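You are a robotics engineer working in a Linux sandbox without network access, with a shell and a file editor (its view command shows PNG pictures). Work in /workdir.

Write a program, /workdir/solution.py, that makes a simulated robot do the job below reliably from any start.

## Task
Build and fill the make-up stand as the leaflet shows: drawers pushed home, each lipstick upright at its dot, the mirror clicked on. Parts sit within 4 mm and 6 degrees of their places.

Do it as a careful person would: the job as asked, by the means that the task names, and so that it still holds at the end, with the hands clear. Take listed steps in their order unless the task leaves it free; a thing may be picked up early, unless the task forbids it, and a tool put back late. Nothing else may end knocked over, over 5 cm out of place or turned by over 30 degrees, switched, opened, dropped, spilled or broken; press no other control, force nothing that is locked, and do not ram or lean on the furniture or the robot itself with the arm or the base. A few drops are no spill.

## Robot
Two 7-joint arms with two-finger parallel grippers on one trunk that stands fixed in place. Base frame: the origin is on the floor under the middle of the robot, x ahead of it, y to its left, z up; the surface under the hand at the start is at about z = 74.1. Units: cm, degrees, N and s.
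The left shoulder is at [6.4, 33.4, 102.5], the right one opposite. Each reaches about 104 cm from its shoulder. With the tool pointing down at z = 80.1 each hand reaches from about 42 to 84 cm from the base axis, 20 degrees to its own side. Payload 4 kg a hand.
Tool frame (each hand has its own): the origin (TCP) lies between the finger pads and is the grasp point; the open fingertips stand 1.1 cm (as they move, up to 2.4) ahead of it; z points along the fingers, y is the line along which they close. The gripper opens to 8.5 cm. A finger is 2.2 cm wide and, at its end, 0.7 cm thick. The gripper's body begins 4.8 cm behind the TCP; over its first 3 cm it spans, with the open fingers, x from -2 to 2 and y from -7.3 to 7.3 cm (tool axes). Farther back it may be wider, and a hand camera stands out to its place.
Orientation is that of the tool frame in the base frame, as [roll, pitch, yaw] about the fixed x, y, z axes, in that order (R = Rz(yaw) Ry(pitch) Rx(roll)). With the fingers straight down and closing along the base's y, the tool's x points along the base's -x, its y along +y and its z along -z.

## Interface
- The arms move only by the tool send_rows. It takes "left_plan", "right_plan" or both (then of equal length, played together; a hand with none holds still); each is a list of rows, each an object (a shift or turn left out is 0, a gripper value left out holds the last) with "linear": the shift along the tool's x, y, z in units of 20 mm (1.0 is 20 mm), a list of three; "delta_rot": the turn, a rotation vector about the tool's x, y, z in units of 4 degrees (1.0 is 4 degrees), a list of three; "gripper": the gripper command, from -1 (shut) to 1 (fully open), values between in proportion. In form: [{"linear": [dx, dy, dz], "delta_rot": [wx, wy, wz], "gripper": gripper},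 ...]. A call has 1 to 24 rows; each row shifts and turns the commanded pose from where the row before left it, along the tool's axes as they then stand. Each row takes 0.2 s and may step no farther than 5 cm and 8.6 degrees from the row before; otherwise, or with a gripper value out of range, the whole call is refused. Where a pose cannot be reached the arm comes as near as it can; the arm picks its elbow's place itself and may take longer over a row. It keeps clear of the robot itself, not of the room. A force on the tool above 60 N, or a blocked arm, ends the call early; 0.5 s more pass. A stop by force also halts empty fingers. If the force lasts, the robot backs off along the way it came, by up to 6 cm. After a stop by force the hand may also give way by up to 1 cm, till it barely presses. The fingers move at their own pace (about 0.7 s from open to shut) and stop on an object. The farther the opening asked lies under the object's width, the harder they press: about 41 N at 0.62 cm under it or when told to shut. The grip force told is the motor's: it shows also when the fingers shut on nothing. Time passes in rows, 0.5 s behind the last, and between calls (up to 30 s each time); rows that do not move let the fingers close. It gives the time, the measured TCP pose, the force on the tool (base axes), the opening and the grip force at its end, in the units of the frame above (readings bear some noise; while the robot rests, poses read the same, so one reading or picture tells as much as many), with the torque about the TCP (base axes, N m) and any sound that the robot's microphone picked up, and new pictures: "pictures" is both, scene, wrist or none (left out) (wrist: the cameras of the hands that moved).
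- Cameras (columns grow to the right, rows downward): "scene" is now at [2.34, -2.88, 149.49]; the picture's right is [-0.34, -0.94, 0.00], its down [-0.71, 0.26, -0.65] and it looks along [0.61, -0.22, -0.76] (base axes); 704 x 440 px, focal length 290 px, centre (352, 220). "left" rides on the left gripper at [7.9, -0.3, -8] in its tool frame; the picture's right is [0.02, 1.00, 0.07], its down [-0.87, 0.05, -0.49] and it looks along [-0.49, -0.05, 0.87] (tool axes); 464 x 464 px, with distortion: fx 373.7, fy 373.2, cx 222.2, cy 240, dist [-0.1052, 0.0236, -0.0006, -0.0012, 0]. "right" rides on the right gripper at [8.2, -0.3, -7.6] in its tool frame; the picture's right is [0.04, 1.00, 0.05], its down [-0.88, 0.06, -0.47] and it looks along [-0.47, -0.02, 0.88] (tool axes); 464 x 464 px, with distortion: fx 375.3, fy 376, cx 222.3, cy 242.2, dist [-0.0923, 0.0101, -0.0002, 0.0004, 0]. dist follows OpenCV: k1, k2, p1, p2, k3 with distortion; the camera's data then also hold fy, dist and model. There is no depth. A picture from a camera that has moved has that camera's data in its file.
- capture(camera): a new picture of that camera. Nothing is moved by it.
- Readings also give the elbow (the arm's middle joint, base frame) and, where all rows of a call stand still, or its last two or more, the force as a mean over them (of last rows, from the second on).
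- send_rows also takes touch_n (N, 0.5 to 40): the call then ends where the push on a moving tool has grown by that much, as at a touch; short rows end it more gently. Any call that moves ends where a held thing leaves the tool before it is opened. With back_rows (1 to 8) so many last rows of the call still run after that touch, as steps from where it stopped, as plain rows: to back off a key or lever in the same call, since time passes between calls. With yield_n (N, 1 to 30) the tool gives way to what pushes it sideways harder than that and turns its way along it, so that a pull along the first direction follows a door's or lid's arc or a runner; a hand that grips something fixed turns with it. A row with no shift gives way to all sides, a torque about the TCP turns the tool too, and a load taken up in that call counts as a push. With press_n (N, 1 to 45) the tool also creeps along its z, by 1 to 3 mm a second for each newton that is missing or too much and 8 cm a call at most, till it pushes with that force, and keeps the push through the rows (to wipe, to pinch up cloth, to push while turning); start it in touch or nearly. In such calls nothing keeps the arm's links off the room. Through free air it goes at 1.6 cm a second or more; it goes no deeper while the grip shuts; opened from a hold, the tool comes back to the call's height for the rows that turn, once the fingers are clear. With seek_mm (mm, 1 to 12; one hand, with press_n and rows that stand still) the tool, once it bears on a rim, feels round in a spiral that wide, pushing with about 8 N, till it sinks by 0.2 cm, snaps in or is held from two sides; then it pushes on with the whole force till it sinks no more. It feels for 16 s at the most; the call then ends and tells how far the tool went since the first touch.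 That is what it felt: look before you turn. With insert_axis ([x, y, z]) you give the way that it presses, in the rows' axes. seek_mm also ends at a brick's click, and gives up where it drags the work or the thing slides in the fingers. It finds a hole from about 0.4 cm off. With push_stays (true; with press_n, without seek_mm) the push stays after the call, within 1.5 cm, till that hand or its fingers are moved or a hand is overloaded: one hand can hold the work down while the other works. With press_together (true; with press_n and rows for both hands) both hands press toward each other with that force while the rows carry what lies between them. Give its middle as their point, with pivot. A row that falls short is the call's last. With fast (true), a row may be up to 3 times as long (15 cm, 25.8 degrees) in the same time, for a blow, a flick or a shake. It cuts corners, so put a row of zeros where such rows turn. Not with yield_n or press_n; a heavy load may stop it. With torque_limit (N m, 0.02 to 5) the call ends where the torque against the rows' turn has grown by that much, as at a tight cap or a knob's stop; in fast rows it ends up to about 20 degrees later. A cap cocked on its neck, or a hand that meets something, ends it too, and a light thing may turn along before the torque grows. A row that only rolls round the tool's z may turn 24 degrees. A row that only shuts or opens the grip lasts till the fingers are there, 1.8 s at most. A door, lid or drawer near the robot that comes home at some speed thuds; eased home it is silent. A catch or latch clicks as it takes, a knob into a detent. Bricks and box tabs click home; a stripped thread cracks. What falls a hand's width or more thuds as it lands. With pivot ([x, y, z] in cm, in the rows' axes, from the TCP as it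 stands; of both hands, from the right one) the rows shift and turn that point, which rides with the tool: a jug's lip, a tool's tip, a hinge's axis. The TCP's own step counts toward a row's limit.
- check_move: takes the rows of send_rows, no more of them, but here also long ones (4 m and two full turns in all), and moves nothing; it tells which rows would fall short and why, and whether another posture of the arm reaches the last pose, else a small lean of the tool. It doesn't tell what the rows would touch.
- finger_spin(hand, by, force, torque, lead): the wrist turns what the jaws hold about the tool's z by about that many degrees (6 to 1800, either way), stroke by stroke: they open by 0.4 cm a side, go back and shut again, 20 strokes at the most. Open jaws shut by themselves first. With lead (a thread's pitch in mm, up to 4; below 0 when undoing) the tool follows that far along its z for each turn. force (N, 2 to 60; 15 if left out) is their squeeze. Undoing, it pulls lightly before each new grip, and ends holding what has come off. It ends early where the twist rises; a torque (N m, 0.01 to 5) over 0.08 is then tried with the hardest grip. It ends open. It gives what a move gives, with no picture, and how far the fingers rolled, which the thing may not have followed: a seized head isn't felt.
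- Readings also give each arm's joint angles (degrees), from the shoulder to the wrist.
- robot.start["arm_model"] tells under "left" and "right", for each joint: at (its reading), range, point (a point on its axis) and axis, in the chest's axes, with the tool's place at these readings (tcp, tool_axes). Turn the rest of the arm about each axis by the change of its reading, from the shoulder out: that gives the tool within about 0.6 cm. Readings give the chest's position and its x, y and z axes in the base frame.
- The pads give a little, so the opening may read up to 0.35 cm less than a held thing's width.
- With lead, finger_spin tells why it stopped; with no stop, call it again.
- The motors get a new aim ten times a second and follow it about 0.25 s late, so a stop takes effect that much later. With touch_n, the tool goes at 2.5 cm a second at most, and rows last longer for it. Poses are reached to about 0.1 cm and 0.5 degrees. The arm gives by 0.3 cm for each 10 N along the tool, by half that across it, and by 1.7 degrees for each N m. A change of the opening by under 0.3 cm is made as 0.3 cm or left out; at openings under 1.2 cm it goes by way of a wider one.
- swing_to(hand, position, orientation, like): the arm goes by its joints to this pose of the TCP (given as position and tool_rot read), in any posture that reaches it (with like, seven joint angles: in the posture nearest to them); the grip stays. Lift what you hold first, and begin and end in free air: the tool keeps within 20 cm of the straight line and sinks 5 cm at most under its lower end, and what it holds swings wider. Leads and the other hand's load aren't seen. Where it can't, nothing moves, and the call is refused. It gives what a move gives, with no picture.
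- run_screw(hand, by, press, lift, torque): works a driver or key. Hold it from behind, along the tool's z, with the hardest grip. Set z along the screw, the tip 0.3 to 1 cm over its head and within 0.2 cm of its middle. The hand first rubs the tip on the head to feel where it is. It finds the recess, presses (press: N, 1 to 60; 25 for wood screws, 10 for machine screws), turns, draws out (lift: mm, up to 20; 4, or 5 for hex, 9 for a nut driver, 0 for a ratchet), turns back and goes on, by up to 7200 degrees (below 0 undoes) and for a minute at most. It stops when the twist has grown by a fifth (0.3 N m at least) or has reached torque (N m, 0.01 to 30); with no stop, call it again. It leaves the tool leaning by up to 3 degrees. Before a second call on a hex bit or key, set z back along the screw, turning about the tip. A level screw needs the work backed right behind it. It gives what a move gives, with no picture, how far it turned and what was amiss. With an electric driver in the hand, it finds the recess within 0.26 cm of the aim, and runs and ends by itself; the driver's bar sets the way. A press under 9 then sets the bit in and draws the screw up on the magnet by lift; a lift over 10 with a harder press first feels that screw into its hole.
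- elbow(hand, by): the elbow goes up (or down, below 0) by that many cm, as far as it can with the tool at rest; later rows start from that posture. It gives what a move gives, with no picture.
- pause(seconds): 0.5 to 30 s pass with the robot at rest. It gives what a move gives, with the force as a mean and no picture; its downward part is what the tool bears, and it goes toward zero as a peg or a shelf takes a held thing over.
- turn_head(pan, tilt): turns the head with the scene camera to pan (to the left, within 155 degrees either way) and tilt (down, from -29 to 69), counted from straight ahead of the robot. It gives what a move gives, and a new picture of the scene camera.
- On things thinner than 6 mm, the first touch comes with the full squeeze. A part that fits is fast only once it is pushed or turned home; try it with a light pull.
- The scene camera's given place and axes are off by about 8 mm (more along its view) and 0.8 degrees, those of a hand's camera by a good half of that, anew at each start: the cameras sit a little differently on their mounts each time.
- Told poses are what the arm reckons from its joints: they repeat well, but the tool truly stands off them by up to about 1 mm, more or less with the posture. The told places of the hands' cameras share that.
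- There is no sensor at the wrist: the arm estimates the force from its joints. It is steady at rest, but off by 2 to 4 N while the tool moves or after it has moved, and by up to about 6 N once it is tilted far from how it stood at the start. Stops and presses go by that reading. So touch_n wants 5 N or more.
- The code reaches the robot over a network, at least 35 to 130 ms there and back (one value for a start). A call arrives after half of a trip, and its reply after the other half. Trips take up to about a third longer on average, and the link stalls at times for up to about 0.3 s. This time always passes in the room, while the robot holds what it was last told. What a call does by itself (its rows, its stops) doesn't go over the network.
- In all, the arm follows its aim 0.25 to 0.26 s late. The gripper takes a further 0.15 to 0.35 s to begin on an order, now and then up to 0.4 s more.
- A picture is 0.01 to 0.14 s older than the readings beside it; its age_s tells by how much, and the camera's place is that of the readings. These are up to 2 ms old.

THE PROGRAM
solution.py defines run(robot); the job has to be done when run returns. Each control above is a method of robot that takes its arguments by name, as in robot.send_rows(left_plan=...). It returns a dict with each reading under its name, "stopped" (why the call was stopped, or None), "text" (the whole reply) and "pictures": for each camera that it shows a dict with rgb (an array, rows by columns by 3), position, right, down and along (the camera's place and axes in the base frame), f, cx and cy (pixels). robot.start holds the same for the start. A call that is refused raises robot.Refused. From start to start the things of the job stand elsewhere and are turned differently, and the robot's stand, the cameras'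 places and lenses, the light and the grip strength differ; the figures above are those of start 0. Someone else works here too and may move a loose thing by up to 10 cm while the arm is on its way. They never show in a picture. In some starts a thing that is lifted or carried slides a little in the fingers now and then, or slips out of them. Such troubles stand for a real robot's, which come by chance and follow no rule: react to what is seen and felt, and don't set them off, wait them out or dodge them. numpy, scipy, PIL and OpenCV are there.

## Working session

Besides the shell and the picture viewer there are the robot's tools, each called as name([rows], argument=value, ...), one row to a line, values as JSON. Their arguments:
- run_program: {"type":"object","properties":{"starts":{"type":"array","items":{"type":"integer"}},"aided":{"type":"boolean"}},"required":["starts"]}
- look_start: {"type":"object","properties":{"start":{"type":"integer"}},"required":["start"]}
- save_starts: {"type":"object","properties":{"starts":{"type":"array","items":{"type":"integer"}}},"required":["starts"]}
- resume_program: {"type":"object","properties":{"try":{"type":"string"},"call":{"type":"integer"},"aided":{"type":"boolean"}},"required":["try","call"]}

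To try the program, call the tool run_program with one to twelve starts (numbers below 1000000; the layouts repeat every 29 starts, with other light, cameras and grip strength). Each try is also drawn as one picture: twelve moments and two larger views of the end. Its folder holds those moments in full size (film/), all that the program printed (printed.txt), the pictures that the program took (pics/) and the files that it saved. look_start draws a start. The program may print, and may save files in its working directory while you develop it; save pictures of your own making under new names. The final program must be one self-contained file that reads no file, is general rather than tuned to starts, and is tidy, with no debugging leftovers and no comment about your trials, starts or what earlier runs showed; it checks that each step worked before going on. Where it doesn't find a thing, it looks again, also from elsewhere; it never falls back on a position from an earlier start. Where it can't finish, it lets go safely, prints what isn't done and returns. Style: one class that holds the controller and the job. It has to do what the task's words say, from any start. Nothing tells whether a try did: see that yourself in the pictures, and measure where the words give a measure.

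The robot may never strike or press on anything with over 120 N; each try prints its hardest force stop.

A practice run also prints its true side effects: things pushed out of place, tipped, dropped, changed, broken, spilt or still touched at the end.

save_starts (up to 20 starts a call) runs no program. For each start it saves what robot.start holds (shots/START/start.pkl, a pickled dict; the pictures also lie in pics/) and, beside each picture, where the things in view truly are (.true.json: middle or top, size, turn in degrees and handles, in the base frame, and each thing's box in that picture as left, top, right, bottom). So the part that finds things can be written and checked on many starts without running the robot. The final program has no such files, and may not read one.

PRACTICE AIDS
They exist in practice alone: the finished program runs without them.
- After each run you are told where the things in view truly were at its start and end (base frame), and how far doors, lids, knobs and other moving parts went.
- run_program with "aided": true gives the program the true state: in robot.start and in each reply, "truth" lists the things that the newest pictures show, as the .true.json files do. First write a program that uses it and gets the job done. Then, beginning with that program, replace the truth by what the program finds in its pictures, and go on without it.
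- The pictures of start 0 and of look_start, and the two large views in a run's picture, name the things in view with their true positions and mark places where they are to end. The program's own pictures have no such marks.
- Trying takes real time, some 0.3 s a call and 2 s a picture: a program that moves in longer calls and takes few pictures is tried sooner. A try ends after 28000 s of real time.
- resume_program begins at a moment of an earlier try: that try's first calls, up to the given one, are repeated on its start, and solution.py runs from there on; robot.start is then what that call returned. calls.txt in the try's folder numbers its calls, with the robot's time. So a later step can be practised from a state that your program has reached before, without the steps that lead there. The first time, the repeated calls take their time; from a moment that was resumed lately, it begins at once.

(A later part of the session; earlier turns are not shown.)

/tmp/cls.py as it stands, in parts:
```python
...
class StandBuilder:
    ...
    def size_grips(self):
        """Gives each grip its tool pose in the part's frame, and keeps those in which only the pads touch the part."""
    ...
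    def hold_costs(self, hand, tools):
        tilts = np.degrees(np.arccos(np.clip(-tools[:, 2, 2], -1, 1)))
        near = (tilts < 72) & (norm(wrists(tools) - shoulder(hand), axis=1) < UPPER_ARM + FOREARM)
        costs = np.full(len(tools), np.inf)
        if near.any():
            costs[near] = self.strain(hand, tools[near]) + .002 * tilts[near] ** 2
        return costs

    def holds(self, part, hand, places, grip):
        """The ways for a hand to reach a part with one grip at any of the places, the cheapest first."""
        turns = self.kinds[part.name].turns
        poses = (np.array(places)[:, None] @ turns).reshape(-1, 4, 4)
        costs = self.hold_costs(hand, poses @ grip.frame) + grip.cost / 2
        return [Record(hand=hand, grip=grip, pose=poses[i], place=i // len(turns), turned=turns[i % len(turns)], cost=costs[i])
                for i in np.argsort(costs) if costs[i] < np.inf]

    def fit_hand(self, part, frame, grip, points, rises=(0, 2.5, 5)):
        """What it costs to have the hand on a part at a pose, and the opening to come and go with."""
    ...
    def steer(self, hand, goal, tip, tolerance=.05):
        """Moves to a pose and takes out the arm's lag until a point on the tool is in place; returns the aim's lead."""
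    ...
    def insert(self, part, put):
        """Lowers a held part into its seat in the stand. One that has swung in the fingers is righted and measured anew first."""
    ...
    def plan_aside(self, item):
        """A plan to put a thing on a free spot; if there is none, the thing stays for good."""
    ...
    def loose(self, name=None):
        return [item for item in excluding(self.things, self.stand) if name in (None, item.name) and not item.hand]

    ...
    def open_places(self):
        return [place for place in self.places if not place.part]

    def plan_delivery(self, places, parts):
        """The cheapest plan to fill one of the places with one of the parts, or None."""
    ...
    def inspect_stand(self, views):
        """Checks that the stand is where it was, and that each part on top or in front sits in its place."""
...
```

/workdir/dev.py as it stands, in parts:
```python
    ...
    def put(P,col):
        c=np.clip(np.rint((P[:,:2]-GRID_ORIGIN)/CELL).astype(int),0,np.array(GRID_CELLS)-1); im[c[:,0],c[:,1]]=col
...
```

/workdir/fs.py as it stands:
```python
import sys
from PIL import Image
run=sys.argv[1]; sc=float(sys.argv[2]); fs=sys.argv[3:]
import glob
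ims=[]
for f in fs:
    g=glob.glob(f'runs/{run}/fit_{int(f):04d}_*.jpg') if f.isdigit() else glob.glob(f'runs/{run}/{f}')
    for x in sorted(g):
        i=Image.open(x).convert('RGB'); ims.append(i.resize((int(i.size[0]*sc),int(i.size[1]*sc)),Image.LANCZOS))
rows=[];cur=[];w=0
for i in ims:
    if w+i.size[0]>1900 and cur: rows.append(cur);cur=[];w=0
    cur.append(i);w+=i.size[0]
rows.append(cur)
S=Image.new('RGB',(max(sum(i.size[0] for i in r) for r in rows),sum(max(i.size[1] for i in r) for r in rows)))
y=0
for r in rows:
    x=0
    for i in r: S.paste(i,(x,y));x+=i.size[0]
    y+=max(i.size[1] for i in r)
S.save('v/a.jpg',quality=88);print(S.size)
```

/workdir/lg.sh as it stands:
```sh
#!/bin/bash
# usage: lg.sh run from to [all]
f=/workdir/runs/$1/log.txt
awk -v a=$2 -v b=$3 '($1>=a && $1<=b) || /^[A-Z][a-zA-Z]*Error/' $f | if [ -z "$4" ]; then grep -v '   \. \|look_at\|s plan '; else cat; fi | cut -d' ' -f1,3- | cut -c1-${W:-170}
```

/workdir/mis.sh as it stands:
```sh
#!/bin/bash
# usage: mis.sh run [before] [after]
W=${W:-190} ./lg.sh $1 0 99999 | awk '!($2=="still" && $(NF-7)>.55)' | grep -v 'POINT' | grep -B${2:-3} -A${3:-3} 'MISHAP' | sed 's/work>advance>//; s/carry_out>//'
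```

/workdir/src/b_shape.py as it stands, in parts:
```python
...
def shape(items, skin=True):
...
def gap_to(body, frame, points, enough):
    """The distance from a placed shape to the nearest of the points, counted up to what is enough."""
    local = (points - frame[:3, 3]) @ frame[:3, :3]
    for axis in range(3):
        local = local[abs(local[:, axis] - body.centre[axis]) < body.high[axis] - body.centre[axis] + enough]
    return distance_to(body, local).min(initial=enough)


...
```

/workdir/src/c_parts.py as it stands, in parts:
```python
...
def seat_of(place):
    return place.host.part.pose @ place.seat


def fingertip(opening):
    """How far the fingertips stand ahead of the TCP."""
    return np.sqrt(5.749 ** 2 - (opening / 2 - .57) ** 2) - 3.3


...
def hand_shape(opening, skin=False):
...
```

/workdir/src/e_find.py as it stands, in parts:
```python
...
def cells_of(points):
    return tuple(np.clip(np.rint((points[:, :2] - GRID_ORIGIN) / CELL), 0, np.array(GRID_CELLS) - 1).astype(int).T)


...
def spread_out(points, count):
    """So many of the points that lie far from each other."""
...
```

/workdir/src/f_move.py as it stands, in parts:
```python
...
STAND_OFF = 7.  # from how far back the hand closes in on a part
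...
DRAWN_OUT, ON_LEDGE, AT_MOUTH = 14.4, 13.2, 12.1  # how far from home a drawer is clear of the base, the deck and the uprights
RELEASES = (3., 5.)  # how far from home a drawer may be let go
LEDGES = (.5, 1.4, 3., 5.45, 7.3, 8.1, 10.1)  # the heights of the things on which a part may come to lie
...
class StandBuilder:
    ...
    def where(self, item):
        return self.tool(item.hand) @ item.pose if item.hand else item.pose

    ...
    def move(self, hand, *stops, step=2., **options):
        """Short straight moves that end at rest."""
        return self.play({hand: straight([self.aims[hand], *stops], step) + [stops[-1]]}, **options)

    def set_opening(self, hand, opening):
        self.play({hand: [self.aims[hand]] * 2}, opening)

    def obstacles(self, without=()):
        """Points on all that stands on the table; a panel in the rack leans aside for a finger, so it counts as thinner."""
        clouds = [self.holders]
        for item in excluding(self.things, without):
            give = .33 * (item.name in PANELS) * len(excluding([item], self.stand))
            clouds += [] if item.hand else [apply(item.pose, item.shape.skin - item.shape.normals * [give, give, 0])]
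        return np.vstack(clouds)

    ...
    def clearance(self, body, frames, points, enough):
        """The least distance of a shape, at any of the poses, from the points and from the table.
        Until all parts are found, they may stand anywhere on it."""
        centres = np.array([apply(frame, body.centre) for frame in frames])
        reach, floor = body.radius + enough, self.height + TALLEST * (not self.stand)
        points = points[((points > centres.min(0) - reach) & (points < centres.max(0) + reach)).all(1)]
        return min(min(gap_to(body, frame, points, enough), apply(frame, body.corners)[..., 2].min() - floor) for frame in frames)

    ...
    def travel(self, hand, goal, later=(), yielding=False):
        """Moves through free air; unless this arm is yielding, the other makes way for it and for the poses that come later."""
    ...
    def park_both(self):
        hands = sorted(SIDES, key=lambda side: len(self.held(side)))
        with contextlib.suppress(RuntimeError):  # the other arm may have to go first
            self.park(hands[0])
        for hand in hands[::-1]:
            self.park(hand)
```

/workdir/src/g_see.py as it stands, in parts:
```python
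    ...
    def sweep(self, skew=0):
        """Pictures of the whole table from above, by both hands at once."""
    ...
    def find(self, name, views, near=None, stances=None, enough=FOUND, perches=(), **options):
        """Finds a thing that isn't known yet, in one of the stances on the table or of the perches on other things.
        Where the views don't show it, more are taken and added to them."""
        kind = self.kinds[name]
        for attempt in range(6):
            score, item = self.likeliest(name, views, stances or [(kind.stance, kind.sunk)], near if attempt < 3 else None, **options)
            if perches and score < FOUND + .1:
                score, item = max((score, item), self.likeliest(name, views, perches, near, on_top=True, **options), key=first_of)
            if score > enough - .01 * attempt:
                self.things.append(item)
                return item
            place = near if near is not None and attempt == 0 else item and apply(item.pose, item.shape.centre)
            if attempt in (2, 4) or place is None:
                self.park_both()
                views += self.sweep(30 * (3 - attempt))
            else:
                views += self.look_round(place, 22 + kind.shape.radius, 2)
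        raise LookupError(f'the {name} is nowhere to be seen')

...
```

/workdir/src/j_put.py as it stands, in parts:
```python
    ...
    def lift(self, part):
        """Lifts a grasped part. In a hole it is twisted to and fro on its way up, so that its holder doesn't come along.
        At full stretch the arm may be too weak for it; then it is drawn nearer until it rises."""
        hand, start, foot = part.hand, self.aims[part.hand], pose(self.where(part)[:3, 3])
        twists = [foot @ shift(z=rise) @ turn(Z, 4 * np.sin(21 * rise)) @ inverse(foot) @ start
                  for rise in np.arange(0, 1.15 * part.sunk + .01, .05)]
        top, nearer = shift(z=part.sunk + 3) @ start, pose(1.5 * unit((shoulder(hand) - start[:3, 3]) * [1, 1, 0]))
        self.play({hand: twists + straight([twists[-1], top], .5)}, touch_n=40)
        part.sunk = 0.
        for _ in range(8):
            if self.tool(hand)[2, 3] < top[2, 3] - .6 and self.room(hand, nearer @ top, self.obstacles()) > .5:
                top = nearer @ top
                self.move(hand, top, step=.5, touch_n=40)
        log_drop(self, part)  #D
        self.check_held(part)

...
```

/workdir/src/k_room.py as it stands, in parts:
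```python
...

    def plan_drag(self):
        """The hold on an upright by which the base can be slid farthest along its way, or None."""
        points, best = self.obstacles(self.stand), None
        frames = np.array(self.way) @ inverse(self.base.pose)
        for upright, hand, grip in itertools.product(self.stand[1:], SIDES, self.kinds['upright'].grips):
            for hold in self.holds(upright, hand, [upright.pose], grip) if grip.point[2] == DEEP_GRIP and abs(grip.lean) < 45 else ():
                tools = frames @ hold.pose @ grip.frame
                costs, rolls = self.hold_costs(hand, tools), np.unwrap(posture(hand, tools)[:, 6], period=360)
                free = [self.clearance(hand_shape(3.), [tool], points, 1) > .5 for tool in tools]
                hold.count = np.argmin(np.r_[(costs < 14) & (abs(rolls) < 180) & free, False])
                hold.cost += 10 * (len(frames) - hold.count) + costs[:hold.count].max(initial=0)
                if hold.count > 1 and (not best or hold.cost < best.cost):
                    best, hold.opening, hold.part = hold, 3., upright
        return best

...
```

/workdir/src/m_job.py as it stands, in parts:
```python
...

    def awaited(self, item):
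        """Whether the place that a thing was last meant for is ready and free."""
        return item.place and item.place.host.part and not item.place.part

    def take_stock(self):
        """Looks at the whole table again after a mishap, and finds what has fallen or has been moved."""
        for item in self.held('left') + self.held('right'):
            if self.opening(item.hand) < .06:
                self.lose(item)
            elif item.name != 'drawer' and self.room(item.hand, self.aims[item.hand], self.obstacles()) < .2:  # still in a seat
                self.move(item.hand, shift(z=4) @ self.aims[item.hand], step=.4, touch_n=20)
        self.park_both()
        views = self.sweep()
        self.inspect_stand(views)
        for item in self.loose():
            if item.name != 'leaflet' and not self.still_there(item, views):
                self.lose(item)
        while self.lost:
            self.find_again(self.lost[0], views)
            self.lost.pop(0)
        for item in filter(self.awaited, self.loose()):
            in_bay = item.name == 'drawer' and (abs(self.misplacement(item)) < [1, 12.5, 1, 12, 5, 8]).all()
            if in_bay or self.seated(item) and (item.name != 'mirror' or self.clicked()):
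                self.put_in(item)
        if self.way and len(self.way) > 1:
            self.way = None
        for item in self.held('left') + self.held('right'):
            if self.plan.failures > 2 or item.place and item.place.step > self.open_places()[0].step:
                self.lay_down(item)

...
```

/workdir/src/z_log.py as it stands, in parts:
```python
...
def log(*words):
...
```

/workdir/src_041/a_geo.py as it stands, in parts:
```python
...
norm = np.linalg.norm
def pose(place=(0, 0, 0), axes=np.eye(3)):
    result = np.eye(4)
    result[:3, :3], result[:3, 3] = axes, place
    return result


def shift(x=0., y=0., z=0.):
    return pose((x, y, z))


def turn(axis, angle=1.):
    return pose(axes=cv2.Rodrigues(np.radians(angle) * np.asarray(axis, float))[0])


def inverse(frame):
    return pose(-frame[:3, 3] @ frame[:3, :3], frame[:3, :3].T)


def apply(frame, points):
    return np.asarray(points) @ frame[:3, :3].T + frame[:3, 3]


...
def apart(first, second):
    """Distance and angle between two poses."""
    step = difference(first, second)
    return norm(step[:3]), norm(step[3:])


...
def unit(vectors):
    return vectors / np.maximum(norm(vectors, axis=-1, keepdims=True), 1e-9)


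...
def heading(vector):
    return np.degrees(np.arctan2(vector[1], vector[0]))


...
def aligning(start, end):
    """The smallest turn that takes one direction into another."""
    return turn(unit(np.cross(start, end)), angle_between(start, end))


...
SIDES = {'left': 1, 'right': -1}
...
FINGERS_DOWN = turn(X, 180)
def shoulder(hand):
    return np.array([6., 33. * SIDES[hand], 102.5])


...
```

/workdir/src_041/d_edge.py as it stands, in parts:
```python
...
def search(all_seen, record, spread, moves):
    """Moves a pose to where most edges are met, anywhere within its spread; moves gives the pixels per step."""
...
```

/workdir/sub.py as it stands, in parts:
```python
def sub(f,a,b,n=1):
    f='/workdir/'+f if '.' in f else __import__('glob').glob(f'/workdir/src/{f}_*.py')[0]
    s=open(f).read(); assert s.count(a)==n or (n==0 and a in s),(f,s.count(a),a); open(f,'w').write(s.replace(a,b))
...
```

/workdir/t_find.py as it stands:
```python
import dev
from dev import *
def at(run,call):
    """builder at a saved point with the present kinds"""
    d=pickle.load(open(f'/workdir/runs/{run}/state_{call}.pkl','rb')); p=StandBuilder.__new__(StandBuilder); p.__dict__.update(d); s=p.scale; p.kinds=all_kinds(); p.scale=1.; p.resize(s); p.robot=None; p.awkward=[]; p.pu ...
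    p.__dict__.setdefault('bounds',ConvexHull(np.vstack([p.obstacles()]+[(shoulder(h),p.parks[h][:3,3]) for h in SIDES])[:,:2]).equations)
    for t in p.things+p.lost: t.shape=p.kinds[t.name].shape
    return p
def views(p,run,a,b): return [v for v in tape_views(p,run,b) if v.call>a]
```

View /workdir/v/a.jpg

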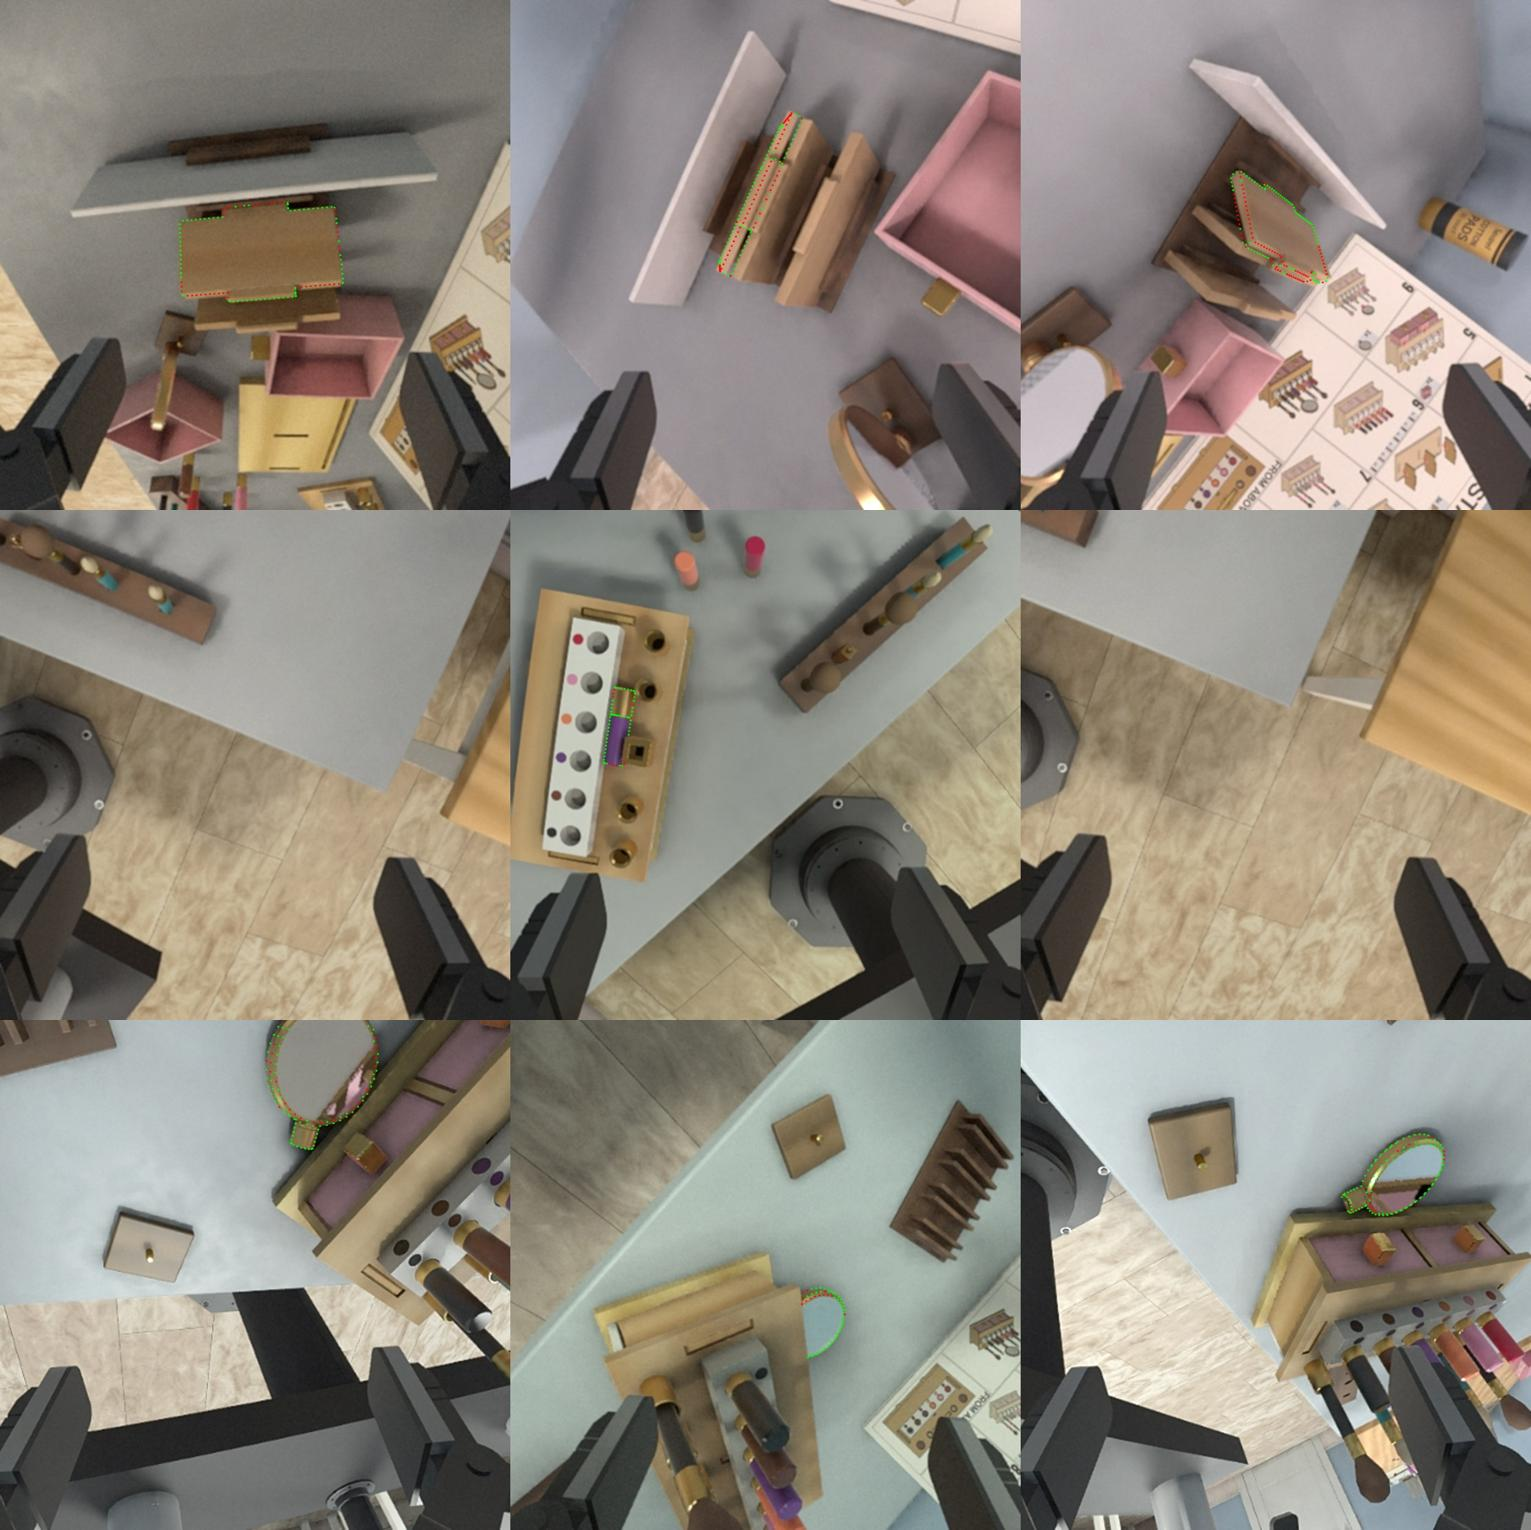

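```bash
cd /workdir && cat > t_why.py <<'E'
from t_find import *
import collections
for a in sys.argv[1:]:
    run,call,name=a.split(':'); p=at(run,int(call)); p.size_grips()
    for part in [t for t in p.loose() if name in t.name]:
        print(run,part.name,'centre',apply(part.pose,part.shape.centre).round(1),'up',part.pose[2,:3].round(2),'table',round(p.height,2))
        pts=p.obstacles([part]); n=collections.Counter()
        for hand in SIDES:
            for g in p.kinds[part.name].grips:
                for h in p.holds(part,hand,[part.pose],g):
                    key=(hand,round(g.width,1)); n[key,'reach']+=1
                    c,o=p.fit_hand(part,h.pose,g,pts)
                    if c<np.inf: n[key,'fit']+=1; best=(g.point,g.lean,round(h.cost,1),round(c,1)); print('   ',hand,*best) if n[key,'fit']<4 else 0
        print(dict(n))
E
python t_why.py 045_start52:234:upright 045_start59:351:upright 045_start62:864:mirror; python fs.py 045_start59 1 'film/*1[12]*' ; ls runs/045_start59/film
```

```text
045_start52 upright centre [85.4 26.  76.2] up [-0.89  0.46  0.  ] table 73.28
{(('left', np.float64(0.7)), 'reach'): 42, (('right', np.float64(0.7)), 'reach'): 8}
045_start59 upright centre [65.5 28.5 78.1] up [ 0.06 -0.01  1.  ] table 74.16
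{(('left', np.float64(0.8)), 'reach'): 181, (('right', np.float64(0.8)), 'reach'): 70}
045_start59 upright centre [65.2 30.8 79.3] up [-0.56  0.01  0.83] table 74.16
{(('left', np.float64(0.8)), 'reach'): 192, (('left', np.float64(5.7)), 'reach'): 24, (('right', np.float64(0.8)), 'reach'): 98}
045_start62 mirror centre [58.7 16.5 74. ] up [ 0.02  1.   -0.03] table 73.23
{(('left', np.float64(1.7)), 'reach'): 8, (('right', np.float64(1.7)), 'reach'): 6}
(1280, 400)
00_0s.png
01_36s.png
02_57s.png
03_99s.png
04_128s.png
05_162s.png
06_208s.png
07_269s.png
08_336s.png
09_422s.png
10_529s.png
11_648s.png
```

```bash
cd /workdir && grep -n "^def " src/a_geo.py src/b_shape.py src/d_edge.py src/e_find.py | cut -d: -f3- | cut -c5-110 | tr '\n' ' '; echo; grep -n "def gap_to" -B14 -A12 src/b_shape.py; grep -n "def aligning" -A6 src/a_geo.py;  grep -n "def levelled" -A4 src/*.py; grep -n "def heading" -A3 src/a_geo.py; cat sub.py; cat extra.py
```

```text
pose(place=(0, 0, 0), axes=np.eye(3)): shift(x=0., y=0., z=0.): turn(axis, angle=1.): inverse(frame): apply(frame, points): rotation_vector(frame): nudged(frame, step): difference(start, end): apart(first, second): levelled(frame, z): unit(vectors): wrapped(angle, period=360.): heading(vector): angle_between(first, second): aligning(start, end): shoulder(hand): wrists(tools): arm_links(hand, tools, swivel=0.): posture(hand, tools, swivel=0.): tool_in_posture(hand, joints): arm_balls(hand, tools): ball_gap(first, second): drawn_in(hand, tool): ease(hand, tools): rows_through(poses, **more): straight(stops, step=4.5): swept(hand, start, end): route(hand, joints, way_out, way_in): spaced(low, high, step): line(start, end, faces=((0, 0, 0), (0, 0, 0)), step=EDGE_STEP): ring(centre, radius, axes=(X, Y)): rim(x, y, z, half_x, half_y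): flanks(x, y, heights, radii): box(xs, ys, zs, colour, edged=True): rod(x, y, zs, radius, colour, edged=True): skin_of(half, is_round): shape(items, skin=True): rescale(body, factor): in_solids(body, points): distance_to(body, points): hidden_by(body, eye, points, grow): gap_to(body, frame, points, enough): plan_gaps(frames, points, area): first_of(entry): excluding(items, others): thing(name, body, frame=None, hand=None): told_camera(picture): make_view(name, picture, mount, tools, hands): camera_of(view, subject=None): placed(subject, view): project(view, camera, points): inside(view, pixels, border=3): sample(image, pixels): unhidden(eye, points, blockers): visible(view, points, things, subject=None): sighting(view, subject, others): sightings(views, subjects, others=()): riding(seen, carrier): finger_sightings(views): scan(seen, reach): match(seen, tolerance): leverage(seen, frame): normal_equations(all_seen, free, tolerance, extra=None, extras=0): adjust(all_seen, free, tolerances=(2.5, 1.5, 1., .8, .8), extra=None, extras=0): search(all_seen, record, spread, moves): support(all_seen): fit(subject, views, spread, others=(), wide=True): cells_of(points): within(radius, place): distance_map(points): table_colour(views, height): uncovered(view, things): tones(view): likeness(values, colour): showing(view, look): layer_maker(views, known, height, area=1, doubt=.6): table_area(views, height): spread_out(points, count): marks_of(body, stance, sunk, with_edges): proposals(marks, period, layer, area): colour_match(subject, views, others): 
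118-def hidden_by(body, eye, points, grow):
119-    """Which points a shape hides from an eye, all in the shape's frame."""
120-    start = in_solids(body, eye[None])
121-    ray = in_solids(body, points) - start + 1e-9
122-    half = body.halves[:, None] + grow
123-    first, second = (-half - start) / ray, (half - start) / ray
124-    enter, leave = np.minimum(first, second), np.maximum(first, second)
125-    rods = body.rounds
126-    a, b = (ray[rods, :, :2] ** 2).sum(2), (ray[rods, :, :2] * start[rods, :, :2]).sum(2)
127-    root = np.sqrt(np.maximum(b * b - a * ((start[rods, :, :2] ** 2).sum(2) - half[rods, :, 0] ** 2), 0))
128-    enter[rods, :, :2], leave[rods, :, :2] = ((-b - root) / a)[..., None], ((-b + root) / a)[..., None]
129-    return (np.maximum(enter.max(2), 3 / norm(points - eye, axis=1)) < np.minimum(leave.min(2), 1)).any(0)
130-
131-
132:def gap_to(body, frame, points, enough):
133-    """The distance from a placed shape to the nearest of the points, counted up to what is enough."""
134-    local = (points - frame[:3, 3]) @ frame[:3, :3]
135-    for axis in range(3):
136-        local = local[abs(local[:, axis] - body.centre[axis]) < body.high[axis] - body.centre[axis] + enough]
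137-    return distance_to(body, local).min(initial=enough)
138-
139-
140-def plan_gaps(frames, points, area):
141-    """The distances, seen from above, from a rectangle at each of the frames to each of the points."""
142-    frames = np.asarray(frames)
143-    local = (points - frames[:, None, :2, 3]) @ frames[:, :2, :2]
144-    return np.hypot(*(np.maximum(abs(local[..., i] - (low + high) / 2) - (high - low) / 2, 0) for i, (low, high) in enumerate(area)))
83:def aligning(start, end):
84-    """The smallest turn that takes one direction into another."""
85-    return turn(unit(np.cross(start, end)), angle_between(start, end))
86-
87-
88-# ---------------------------------------------------------------- arms
89-
src/a_geo.py:63:def levelled(frame, z):
src/a_geo.py-64-    return shift(frame[0, 3], frame[1, 3], z) @ turn(Z, heading(frame[:, 0]))
src/a_geo.py-65-
src/a_geo.py-66-
src/a_geo.py-67-def unit(vectors):
75:def heading(vector):
76-    return np.degrees(np.arctan2(vector[1], vector[0]))
77-
78-
def sub(f,a,b,n=1):
    f='/workdir/'+f if '.' in f else __import__('glob').glob(f'/workdir/src/{f}_*.py')[0]
    s=open(f).read(); assert s.count(a)==n or (n==0 and a in s),(f,s.count(a),a); open(f,'w').write(s.replace(a,b))
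def redef(f,name,text):
    """replace a function or method by name"""
    import re,glob
    f=glob.glob(f'/workdir/src/{f}_*.py')[0]; L=open(f).read().split('\n')
    i=[k for k,l in enumerate(L) if re.match(r'( {4})?def '+name+r'\(',l)]; assert len(i)==1,(name,i); i=i[0]
    ind=len(L[i])-len(L[i].lstrip()); j=i+1
    while j<len(L) and (not L[j].strip() or len(L[j])-len(L[j].lstrip())>ind): j+=1
    while not L[j-1].strip(): j-=1
    new=text.strip('\n').split('\n') if text.strip() else []
    if not new:
        while j<len(L) and not L[j].strip(): j+=1
    open(f,'w').write('\n'.join(L[:i]+new+L[j:]))


def one_step(self):
    self.advance()
    self.advance()


def stock(self):
    s = self.scale; self.kinds = all_kinds(); self.scale = 1.; self.resize(s); self.pushes = []; self.size_grips()
    for t in self.things + self.lost: t.shape = self.kinds[t.name].shape
    self.take_stock()
    self.advance()
    self.advance()


StandBuilder.one_step, StandBuilder.stock = one_step, stock
```

```bash
cd /workdir && python - <<'E'
import glob,re,collections,numpy as np
D=collections.defaultdict(list)
for f in sorted(glob.glob('runs/04[015]_*/log.txt')+glob.glob('runs/03[89]_*/log.txt')):
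    L=open(f).read().split('\n'); name=None; prev=None
    for l in L:
        if 'CHOSEN' in l or 'ASIDE' in l: w=l.split(); name=w[3] if 'lipstick' not in l else 'lipstick'
        m=re.search(r'F \[(\S+) (\S+) (\S+)\]',l)
        if m:
            z=float(m.group(3))
            if "'touch_n': 40" in l and "'touch_n': 40" not in pl: D[name].append(z-prev)
            prev=z; pl=l
for k,v in D.items(): print(k,len(v),np.percentile(v,[0,5,50,95,100]).round(1))
E
W=200 ./mis.sh 045_start57 14 1 | head -60
```

```text
upright 73 [-3.3 -3.1 -1.4  0.3  1.6]
drawer 49 [-6.1 -5.1 -2.9 -0.7  0.2]
lipstick 128 [-4.7 -3.7 -1.5  0.3  1.1]
back 25 [-6.6 -5.  -2.   0.2  0.7]
deck 22 [-9.  -8.8 -5.  -2.7 -1.5]
shadow 38 [-5.  -4.4 -1.8  0.8  1.1]
powder 38 [-3.4 -3.  -1.2  0.5  0.8]
post 19 [-4.  -3.8 -1.6 -0.4  0. ]
mirror 18 [-4.4 -4.3 -1.5  0.5  2.7]
584 PLACED shadow brush [-0.04 0.03 0.04 0.16 0.83 0]
584 CHOSEN powder brush left [0 0 6] -40 4.05 3.50 left [0 0 6] -40 4.40 3.50 meet None cost 8.45
592 measure powder brush 0.45 [-0.03 -0.08 0 0.04 0 0]
601 DROPPED powder brush [48.3 -1.35 85.25 22.7 -3.6 34]
608 measure powder brush 0.39 [1.22 -0.01 -0.68 0.13 -0.16 0] deck 0.72 [0.04 0.04 0.04 0.07 0.02 -0.11] [0.01 0 -0.07 0.04 0.06 0]
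608 measure powder brush 0.38 [0.04 0 -0.05 -0.01 -0.2 0] deck 0.72 [0 0 0 0.03 0.01 0] [0.01 -0.01 -0.06 0.04 0.06 0]
610 measure powder brush 0.42 [2.48 0 -1 -0.04 -1.02 0] deck 0.70 [0.01 0 0 0.01 -0.01 -0.02] [0.01 0 -0.06 0.03 0.07 0.01]
610 measure powder brush 0.34 [-0.39 0.04 0.71 0.3 2.41 0] deck 0.70 [0 0 0 0.01 0 -0.01] [0.01 0 -0.06 0.03 0.06 0.02]
612 measure powder brush 0.42 [2.54 -0.01 0.05 0 -1.48 0] deck 0.70 [0 -0.01 -0.01 0 0.01 0.01] [0.01 0 -0.05 0.03 0.07 0.01]
612 measure powder brush 0.33 [2.2 -0.01 -0.55 -0.17 12.31 0] deck 0.69 [0 0 0 -0.01 0.01 0] [0.02 0 -0.05 0.03 0.07 0]
614 measure powder brush 0.38 [2.45 -0.01 -0.55 0.01 -1.66 0] deck 0.70 [0 0.01 0.01 0.01 -0.01 0] [0.01 0.01 -0.06 0.02 0.07 0]
614 measure powder brush 0.41 [0.97 -0.01 -0.95 0.04 10.89 0] deck 0.70 [0 0 0 0.01 -0.01 0] [0.01 0 -0.06 0.03 0.07 0.01]
616 measure powder brush 0.36 [1.19 -0.02 -0.66 0.01 -0.4 0] deck 0.69 [0 0 0 0.01 0 -0.01] [0.01 0 -0.06 0.03 0.07 0.01]
616 measure powder brush 0.36 [0.02 -0.01 -0.04 0.05 -0.25 0] deck 0.70 [0 0 0 0 0.01 0] [0.01 0 -0.06 0.03 0.07 0.01]
616 MISHAP the powder brush does not go in insert
647 measure deck 0.75 [0.03 0.01 -0.02 -0.02 0.03 0] [-0.01 -0.02 0.05 -0.04 -0.07 -0.01] [-0.02 -0.01 0.04 -0.04 -0.07 -0.01] [0.01 0.01 -0.01 -0.02 -0.01 0.01]
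658 measure powder brush 0.44 [1.26 0 0.11 0.03 0.05 0] deck 0.74 [-0.02 0.09 0 0.09 0.02 -0.11] [0 0.01 -0.04 0.01 0.04 -0.01]
658 measure powder brush 0.40 [0.14 0.03 -0.33 -0.63 -2.36 0] deck 0.74 [0 0 0 0.05 0 0] [0 0.01 -0.04 0.01 0.04 0]
660 measure powder brush 0.34 [2.33 0.02 -0.2 -0.05 1.28 0] deck 0.71 [0 0 0 0.03 0 0.01] [0 0.01 -0.04 0.01 0.05 -0.01]
660 measure powder brush 0.34 [0.25 0.03 0.93 -0.16 -6.66 0] deck 0.71 [0 0 0.01 0.02 -0.02 0] [0 0.01 -0.04 0.01 0.05 0]
662 measure powder brush 0.40 [2.31 0 -1.74 -0.05 1.18 0] deck 0.73 [0 0 0 0.01 0 -0.01] [0 0.01 -0.04 0.01 0.05 0]
662 measure powder brush 0.33 [0.28 0.04 0.92 -0.11 -8.12 0] deck 0.73 [0 0 0 0 0 0] [-0.01 0.01 -0.03 0.01 0.05 0]
664 measure powder brush 0.34 [2.41 0.01 1.55 0.21 0.83 0] deck 0.72 [0 0 -0.01 -0.02 0.01 0] [0 0.01 -0.04 0.01 0.05 0]
664 measure powder brush 0.37 [0.23 0.03 0.94 -0.25 -6.52 0] deck 0.72 [0 0 0.01 0 -0.01 0] [0 0.01 -0.03 0.01 0.05 0]
666 measure powder brush 0.46 [1.28 -0.01 -0.37 0.04 -0.05 0] deck 0.72 [0 0 0 0.01 -0.01 0] [-0.01 0.01 -0.04 0.01 0.05 0]
666 measure powder brush 0.38 [0.12 0.05 -0.24 -0.53 -1.69 0] deck 0.72 [0 0 0 0 0 0.01] [-0.01 0.01 -0.04 0.01 0.05 0]
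666 MISHAP the powder brush does not go in insert
671 MISHAP stopped in row 5 (left hand): the held thing left the tool take_stock>park_both>park>travel>cross>move>play
705 measure deck 0.71 [0.02 0.04 0.04 -0.19 0.03 0.02] [-0.01 0.03 0.01 -0.08 -0.02 0.07] [-0.02 -0.02 -0.07 0.03 0.06 0] [0.02 0 0.08 -0.1 -0.05 -0.03]
--
831 measure powder brush 0.82 [-0.04 -0.03 0.01 -0.01 -0.1 0]
846 measure powder brush 0.79 [-0.13 0.01 0 0.11 0.23 0] deck 0.72 [0.1 0.02 -0.1 -0.18 -0.16 0.22] [-0.08 -0.02 0.08 -0.07 -0.1 -0.03]
851 short powder brush 0.12
861 measure powder brush 0.80 [-0.03 0.02 0.16 0.24 -0.19 0] deck 0.69 [0.02 0.02 -0.01 -0.01 -0.05 0.04] [0.11 0.02 -0.06 -0.01 0.04 -0.02]
861 PLACED powder brush [0 0.06 0.07 -0.52 0.11 0]
861 CHOSEN post right [0 0 5.4] 0 0.82 3.50 right [0 0 5.4] 0 1.70 3.50 meet None cost 2.52
866 measure post 0.85 [0.03 0 0 0.01 -0.09 2.37]
881 measure post 0.88 [-0.05 0 0.03 -0.01 0.74 -0.22] deck 0.78 [-0.05 -0.03 0.09 0.02 0 -0.02] [-0.04 -0.01 -0.03 0.03 -0.1 -0.01]
886 short post 0.16
890 measure post 0.81 [-0.01 0.04 -0.11 0.78 -0.86 1.03] deck 0.75 [0 0 0.01 0.03 -0.02 0.06] [-0.05 0 -0.03 0.03 -0.11 -0.02]
890 PLACED post [-0.04 0 0.02 -0.79 0.83 0.93]
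890 CHOSEN mirror left [0 0 6.7] 10 1.98 3.50 left [0 0 6.7] 10 1.22 3.50 meet None cost 3.20
895 measure mirror 0.66 [0.05 0.15 0 0.17 0.02 -1.47]
902 DROPPED mirror [38.8 44.67 80.42 0.2 -0.5 58]
902 MISHAP the mirror has slipped out of the fingers fetch>lift>check_held
940 measure deck 0.73 [-0.03 0.06 0.08 -0.18 0 -0.03] [0.05 0.03 0.01 -0.04 0.1 0.07] [-0.06 -0.02 -0.02 0.14 -0.03 0.01] [0.04 0.01 0.09 -0.1 0 -0.06]
```

```bash
cd /workdir && cp -r src src_045 && cat > e1.py <<'E'
import sys; sys.path.insert(0,'/workdir')
from sub import *
sub('j','''        """Lifts a grasped part. In a hole it is twisted to and fro on its way up, so that its holder doesn't come along.
        At full stretch the arm may be too weak for it; then it is drawn nearer until it rises."""
        hand, start, foot = part.hand, self.aims[part.hand], pose(self.where(part)[:3, 3])
''','''        """Lifts a grasped part. So that nothing comes along, it is first righted if it leans in its seat, and in a holder it
        is twisted to and fro. At full stretch the arm may be too weak for it; then it is drawn nearer until it rises."""
        hand, start, foot = part.hand, self.aims[part.hand], pose(self.where(part)[:3, 3])
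        if self.awaited(part) and apart(foot, seat_of(part.place))[0] < .7 and self.where(part)[2, 2] > .95:
            start = foot @ aligning(self.where(part)[:3, 2], Z) @ inverse(foot) @ start
            self.move(hand, start, step=.1, touch_n=15)
''')
sub('f','''RELEASES =''','''NUDGE = 6.  # how far a thing is pushed that cannot be gripped where it lies
RELEASES =''')
sub('k','''    def plan_drag(self):''','''    def plan_nudge(self, item):
        """The hand, the first pose of its shut fingers and the shift with which they push a thing toward the open table."""
        points, own, fingers = self.obstacles([item]), apply(item.pose, item.shape.skin), hand_shape(0.)
        middle, others, outline = apply(item.pose, item.shape.centre), KDTree(points[:, :2]), spread_out(own, 40)[:, :2]
        lengthwise = heading(item.pose[:, np.argmax(item.shape.high - item.shape.low)])
        postures = [shift(z=-apply(axes, fingers.corners)[..., 2].min()) @ axes
                    for lean, pitch, roll in itertools.product((0, -20, 20, -40, 40), (0, -20, 20, -40, 40), range(0, 360, 90))
                    for axes in [turn(X, lean) @ turn(Y, pitch) @ FINGERS_DOWN @ turn(Z, roll) @ shift(z=-fingertip(0))]]
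        options = []
        for bearing in range(0, 360, 15):
            facing = turn(Z, lengthwise + bearing)
            push = NUDGE * facing[:3, 0]
            gaps = [gap_to(item.shape, pose(share * push + .4 * Z) @ item.pose, points, .3) for share in np.linspace(0, 1.2, 16)]
            end, stretch = outline + push[:2], min(norm((middle + push - shoulder(hand))[:2]) for hand in SIDES)
            inland = self.margins[cells_of(end)].mean() - self.margins[cells_of(outline)].mean()
            cost = -6 * np.minimum(others.query(end)[0], 5).mean() - .6 * inland + .7 * max(abs(stretch - 52) - 12, 0)
            if min(gaps) > gaps[0] - .15 and (inland > 0 or self.margins[cells_of(end)].min() > 1.5):
                for hand, z in itertools.product(SIDES, (max(middle[2] - .25, self.height + .15), own[:, 2].max() - .45)):
                    tools = shift(*middle[:2], z) @ facing @ postures
                    costs = cost + self.hold_costs(hand, tools) + 3 * (z - middle[2])
                    options += [(total, hand, tool, push) for total, tool in zip(costs, tools) if total < np.inf]
        for _, hand, tool, push in sorted(options, key=first_of):
            while min(gap_to(fingers, tool @ shift(z=-back), own, 1) for back in (0, 3)) < .8:
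                tool = pose(-.4 * unit(push)) @ tool
            way = [pose(share * push) @ tool @ shift(z=-back) for share in np.linspace(0, 1, 6) for back in (0, 3)]
            if self.clearance(fingers, way, points, 1) > .12 and self.hold_costs(hand, np.array(way)).max() < 25:
                log('NUDGE', item.name, hand, _, tool, push)  #D
                return hand, tool, push
        return None

    def nudge(self, item, hand, tool, push):
        self.set_opening(hand, 0)
        self.travel(hand, tool @ shift(z=-STAND_OFF), [tool, pose(push) @ tool])
        lead = self.steer(hand, tool @ shift(z=-2), 2 * Z, .1)
        self.move(hand, tool @ lead, pose(push) @ tool @ lead, step=.4, touch_n=9)
        item.pose = pose((self.tool(hand) - tool)[:3, 3] * [.85, .85, 0]) @ item.pose
        self.move(hand, pose(-.1 * push) @ self.aims[hand], pose(-.1 * push) @ self.aims[hand] @ shift(z=-STAND_OFF))

    def plan_drag(self):''')
sub('m','''        self.park_both()
        views = self.sweep()
        self.inspect_stand(views)''','''        for item in self.loose():
            if item.stays and self.fallen(item):
                item.stays, push = False, self.plan_nudge(item)
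                if push:
                    self.nudge(item, *push)
        self.park_both()
        views = self.sweep()
        self.inspect_stand(views)''')
sub('m','''    def awaited(self, item):''','''    def fallen(self, item):
        return item.pose[2, 2] < .95 or item.pose[2, 3] > self.height + 1.3

    def awaited(self, item):''')
E
python e1.py; cat > t_nudge.py <<'E'
from t_find import *
ims=[]
for a in sys.argv[1:]:
    run,call,name=a.split(':'); p=at(run,int(call)); p.size_grips()
    for part in [t for t in p.loose() if name in t.name and p.fallen(t)]:
        for k in range(3):
            t=time.time(); r=p.plan_nudge(part)
            if not r: print(run,'none',time.time()-t); break
            hand,tool,push=r; print(run,part.name,apply(part.pose,part.shape.centre).round(1),hand,tool[:3,3].round(1),tool[:3,2].round(2),tool[:3,1].round(2),push.round(1),round(time.time()-t,1))
            part.pose=pose(push*.87)@part.pose
            places=[q for q in p.open_places() if q.name==part.name]
            plan=p.plan_delivery(places,p.loose(part.name))
            if plan: print('   plan',plan.take.hand,plan.take.grip.point,plan.put.hand,round(plan.cost)); break
            try: plan=p.plan_aside(part); print('   aside',plan.take.grip.point); break
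            except RuntimeError as e: print('  ',e)
E
python t_nudge.py 045_start52:234:upright 045_start59:351:upright 045_start62:864:mirror 045_start54:717:plum
```

```text
0 3s NUDGE upright left -5.62 [84.57 26.13 81.2 160 0 78.3] [1.22 5.87 0]
045_start52 upright [85.4 26.  76.2] left [84.6 26.1 81.2] [ 0.33 -0.07 -0.94] [ 0.92 -0.19  0.34] [1.2 5.9 0. ] 1.6
   no hand can put the upright aside
0 8s NUDGE upright left -7.57 [80.52 25.6 78.7 158.8 -18.7 55.4] [3.99 4.48 0]
045_start52 upright [86.4 31.1 76.2] left [80.5 25.6 78.7] [ 0.47  0.04 -0.88] [ 0.7  -0.63  0.34] [4.  4.5 0. ] 0.1
   no hand can put the upright aside
0 13s NUDGE upright left -18.22 [91.71 38.15 78.7 158.8 -18.7 55.4] [-3.99 -4.48 0]
045_start52 upright [89.9 35.  76.2] left [91.7 38.1 78.7] [ 0.47  0.04 -0.88] [ 0.7  -0.63  0.34] [-4.  -4.5  0. ] 0.2
   no hand can put the upright aside
0 20s NUDGE upright left -11.27 [73.13 31.86 81.51 180 0 7.5] [-5.95 -0.79 0]
045_start59 upright [65.2 30.8 79.3] left [73.1 31.9 81.5] [-0.  0. -1.] [ 0.13 -0.99 -0.  ] [-5.9 -0.8  0. ] 0.2
   plan left [ 0.  -4.6  5.2] left 4
0 39s NUDGE mirror left -26.91 [52.93 18.26 77.27 158.8 18.7 -16.6] [5.92 -0.99 0]
045_start62 mirror [58.7 16.5 74. ] left [52.9 18.3 77.3] [-0.39 -0.26 -0.88] [-0.16 -0.93  0.34] [ 5.9 -1.   0. ] 16.1
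   no hand can put the mirror aside
0 43s NUDGE mirror left -28.77 [65.93 10.05 76.27 160 0 20.5] [-2.1 5.62 0]
045_start62 mirror [63.8 15.6 74. ] left [65.9 10.  76.3] [ 0.12 -0.32 -0.94] [ 0.33 -0.88  0.34] [-2.1  5.6  0. ] 0.6
   plan left [0.  0.  0.2] right 41
0 45s NUDGE plum lipstick right 0.50 [56.38 18.3 86.21 -160 -20 48] [4.46 -4.02 0]
045_start54 plum lipstick [60.4 15.7 83. ] right [56.4 18.3 86.2] [-0.04  0.47 -0.88] [ 0.78 -0.54 -0.32] [ 4.5 -4.   0. ] 0.7
   no hand can put the plum lipstick aside
0 56s NUDGE plum lipstick right -2.35 [59.61 15.33 86.12 180 -20 48] [4.46 -4.02 0]
045_start54 plum lipstick [64.3 12.2 83. ] right [59.6 15.3 86.1] [ 0.23  0.25 -0.94] [ 0.74 -0.67  0.  ] [ 4.5 -4.   0. ] 0.5
   plan right [0.  0.  1.8] left 47
```

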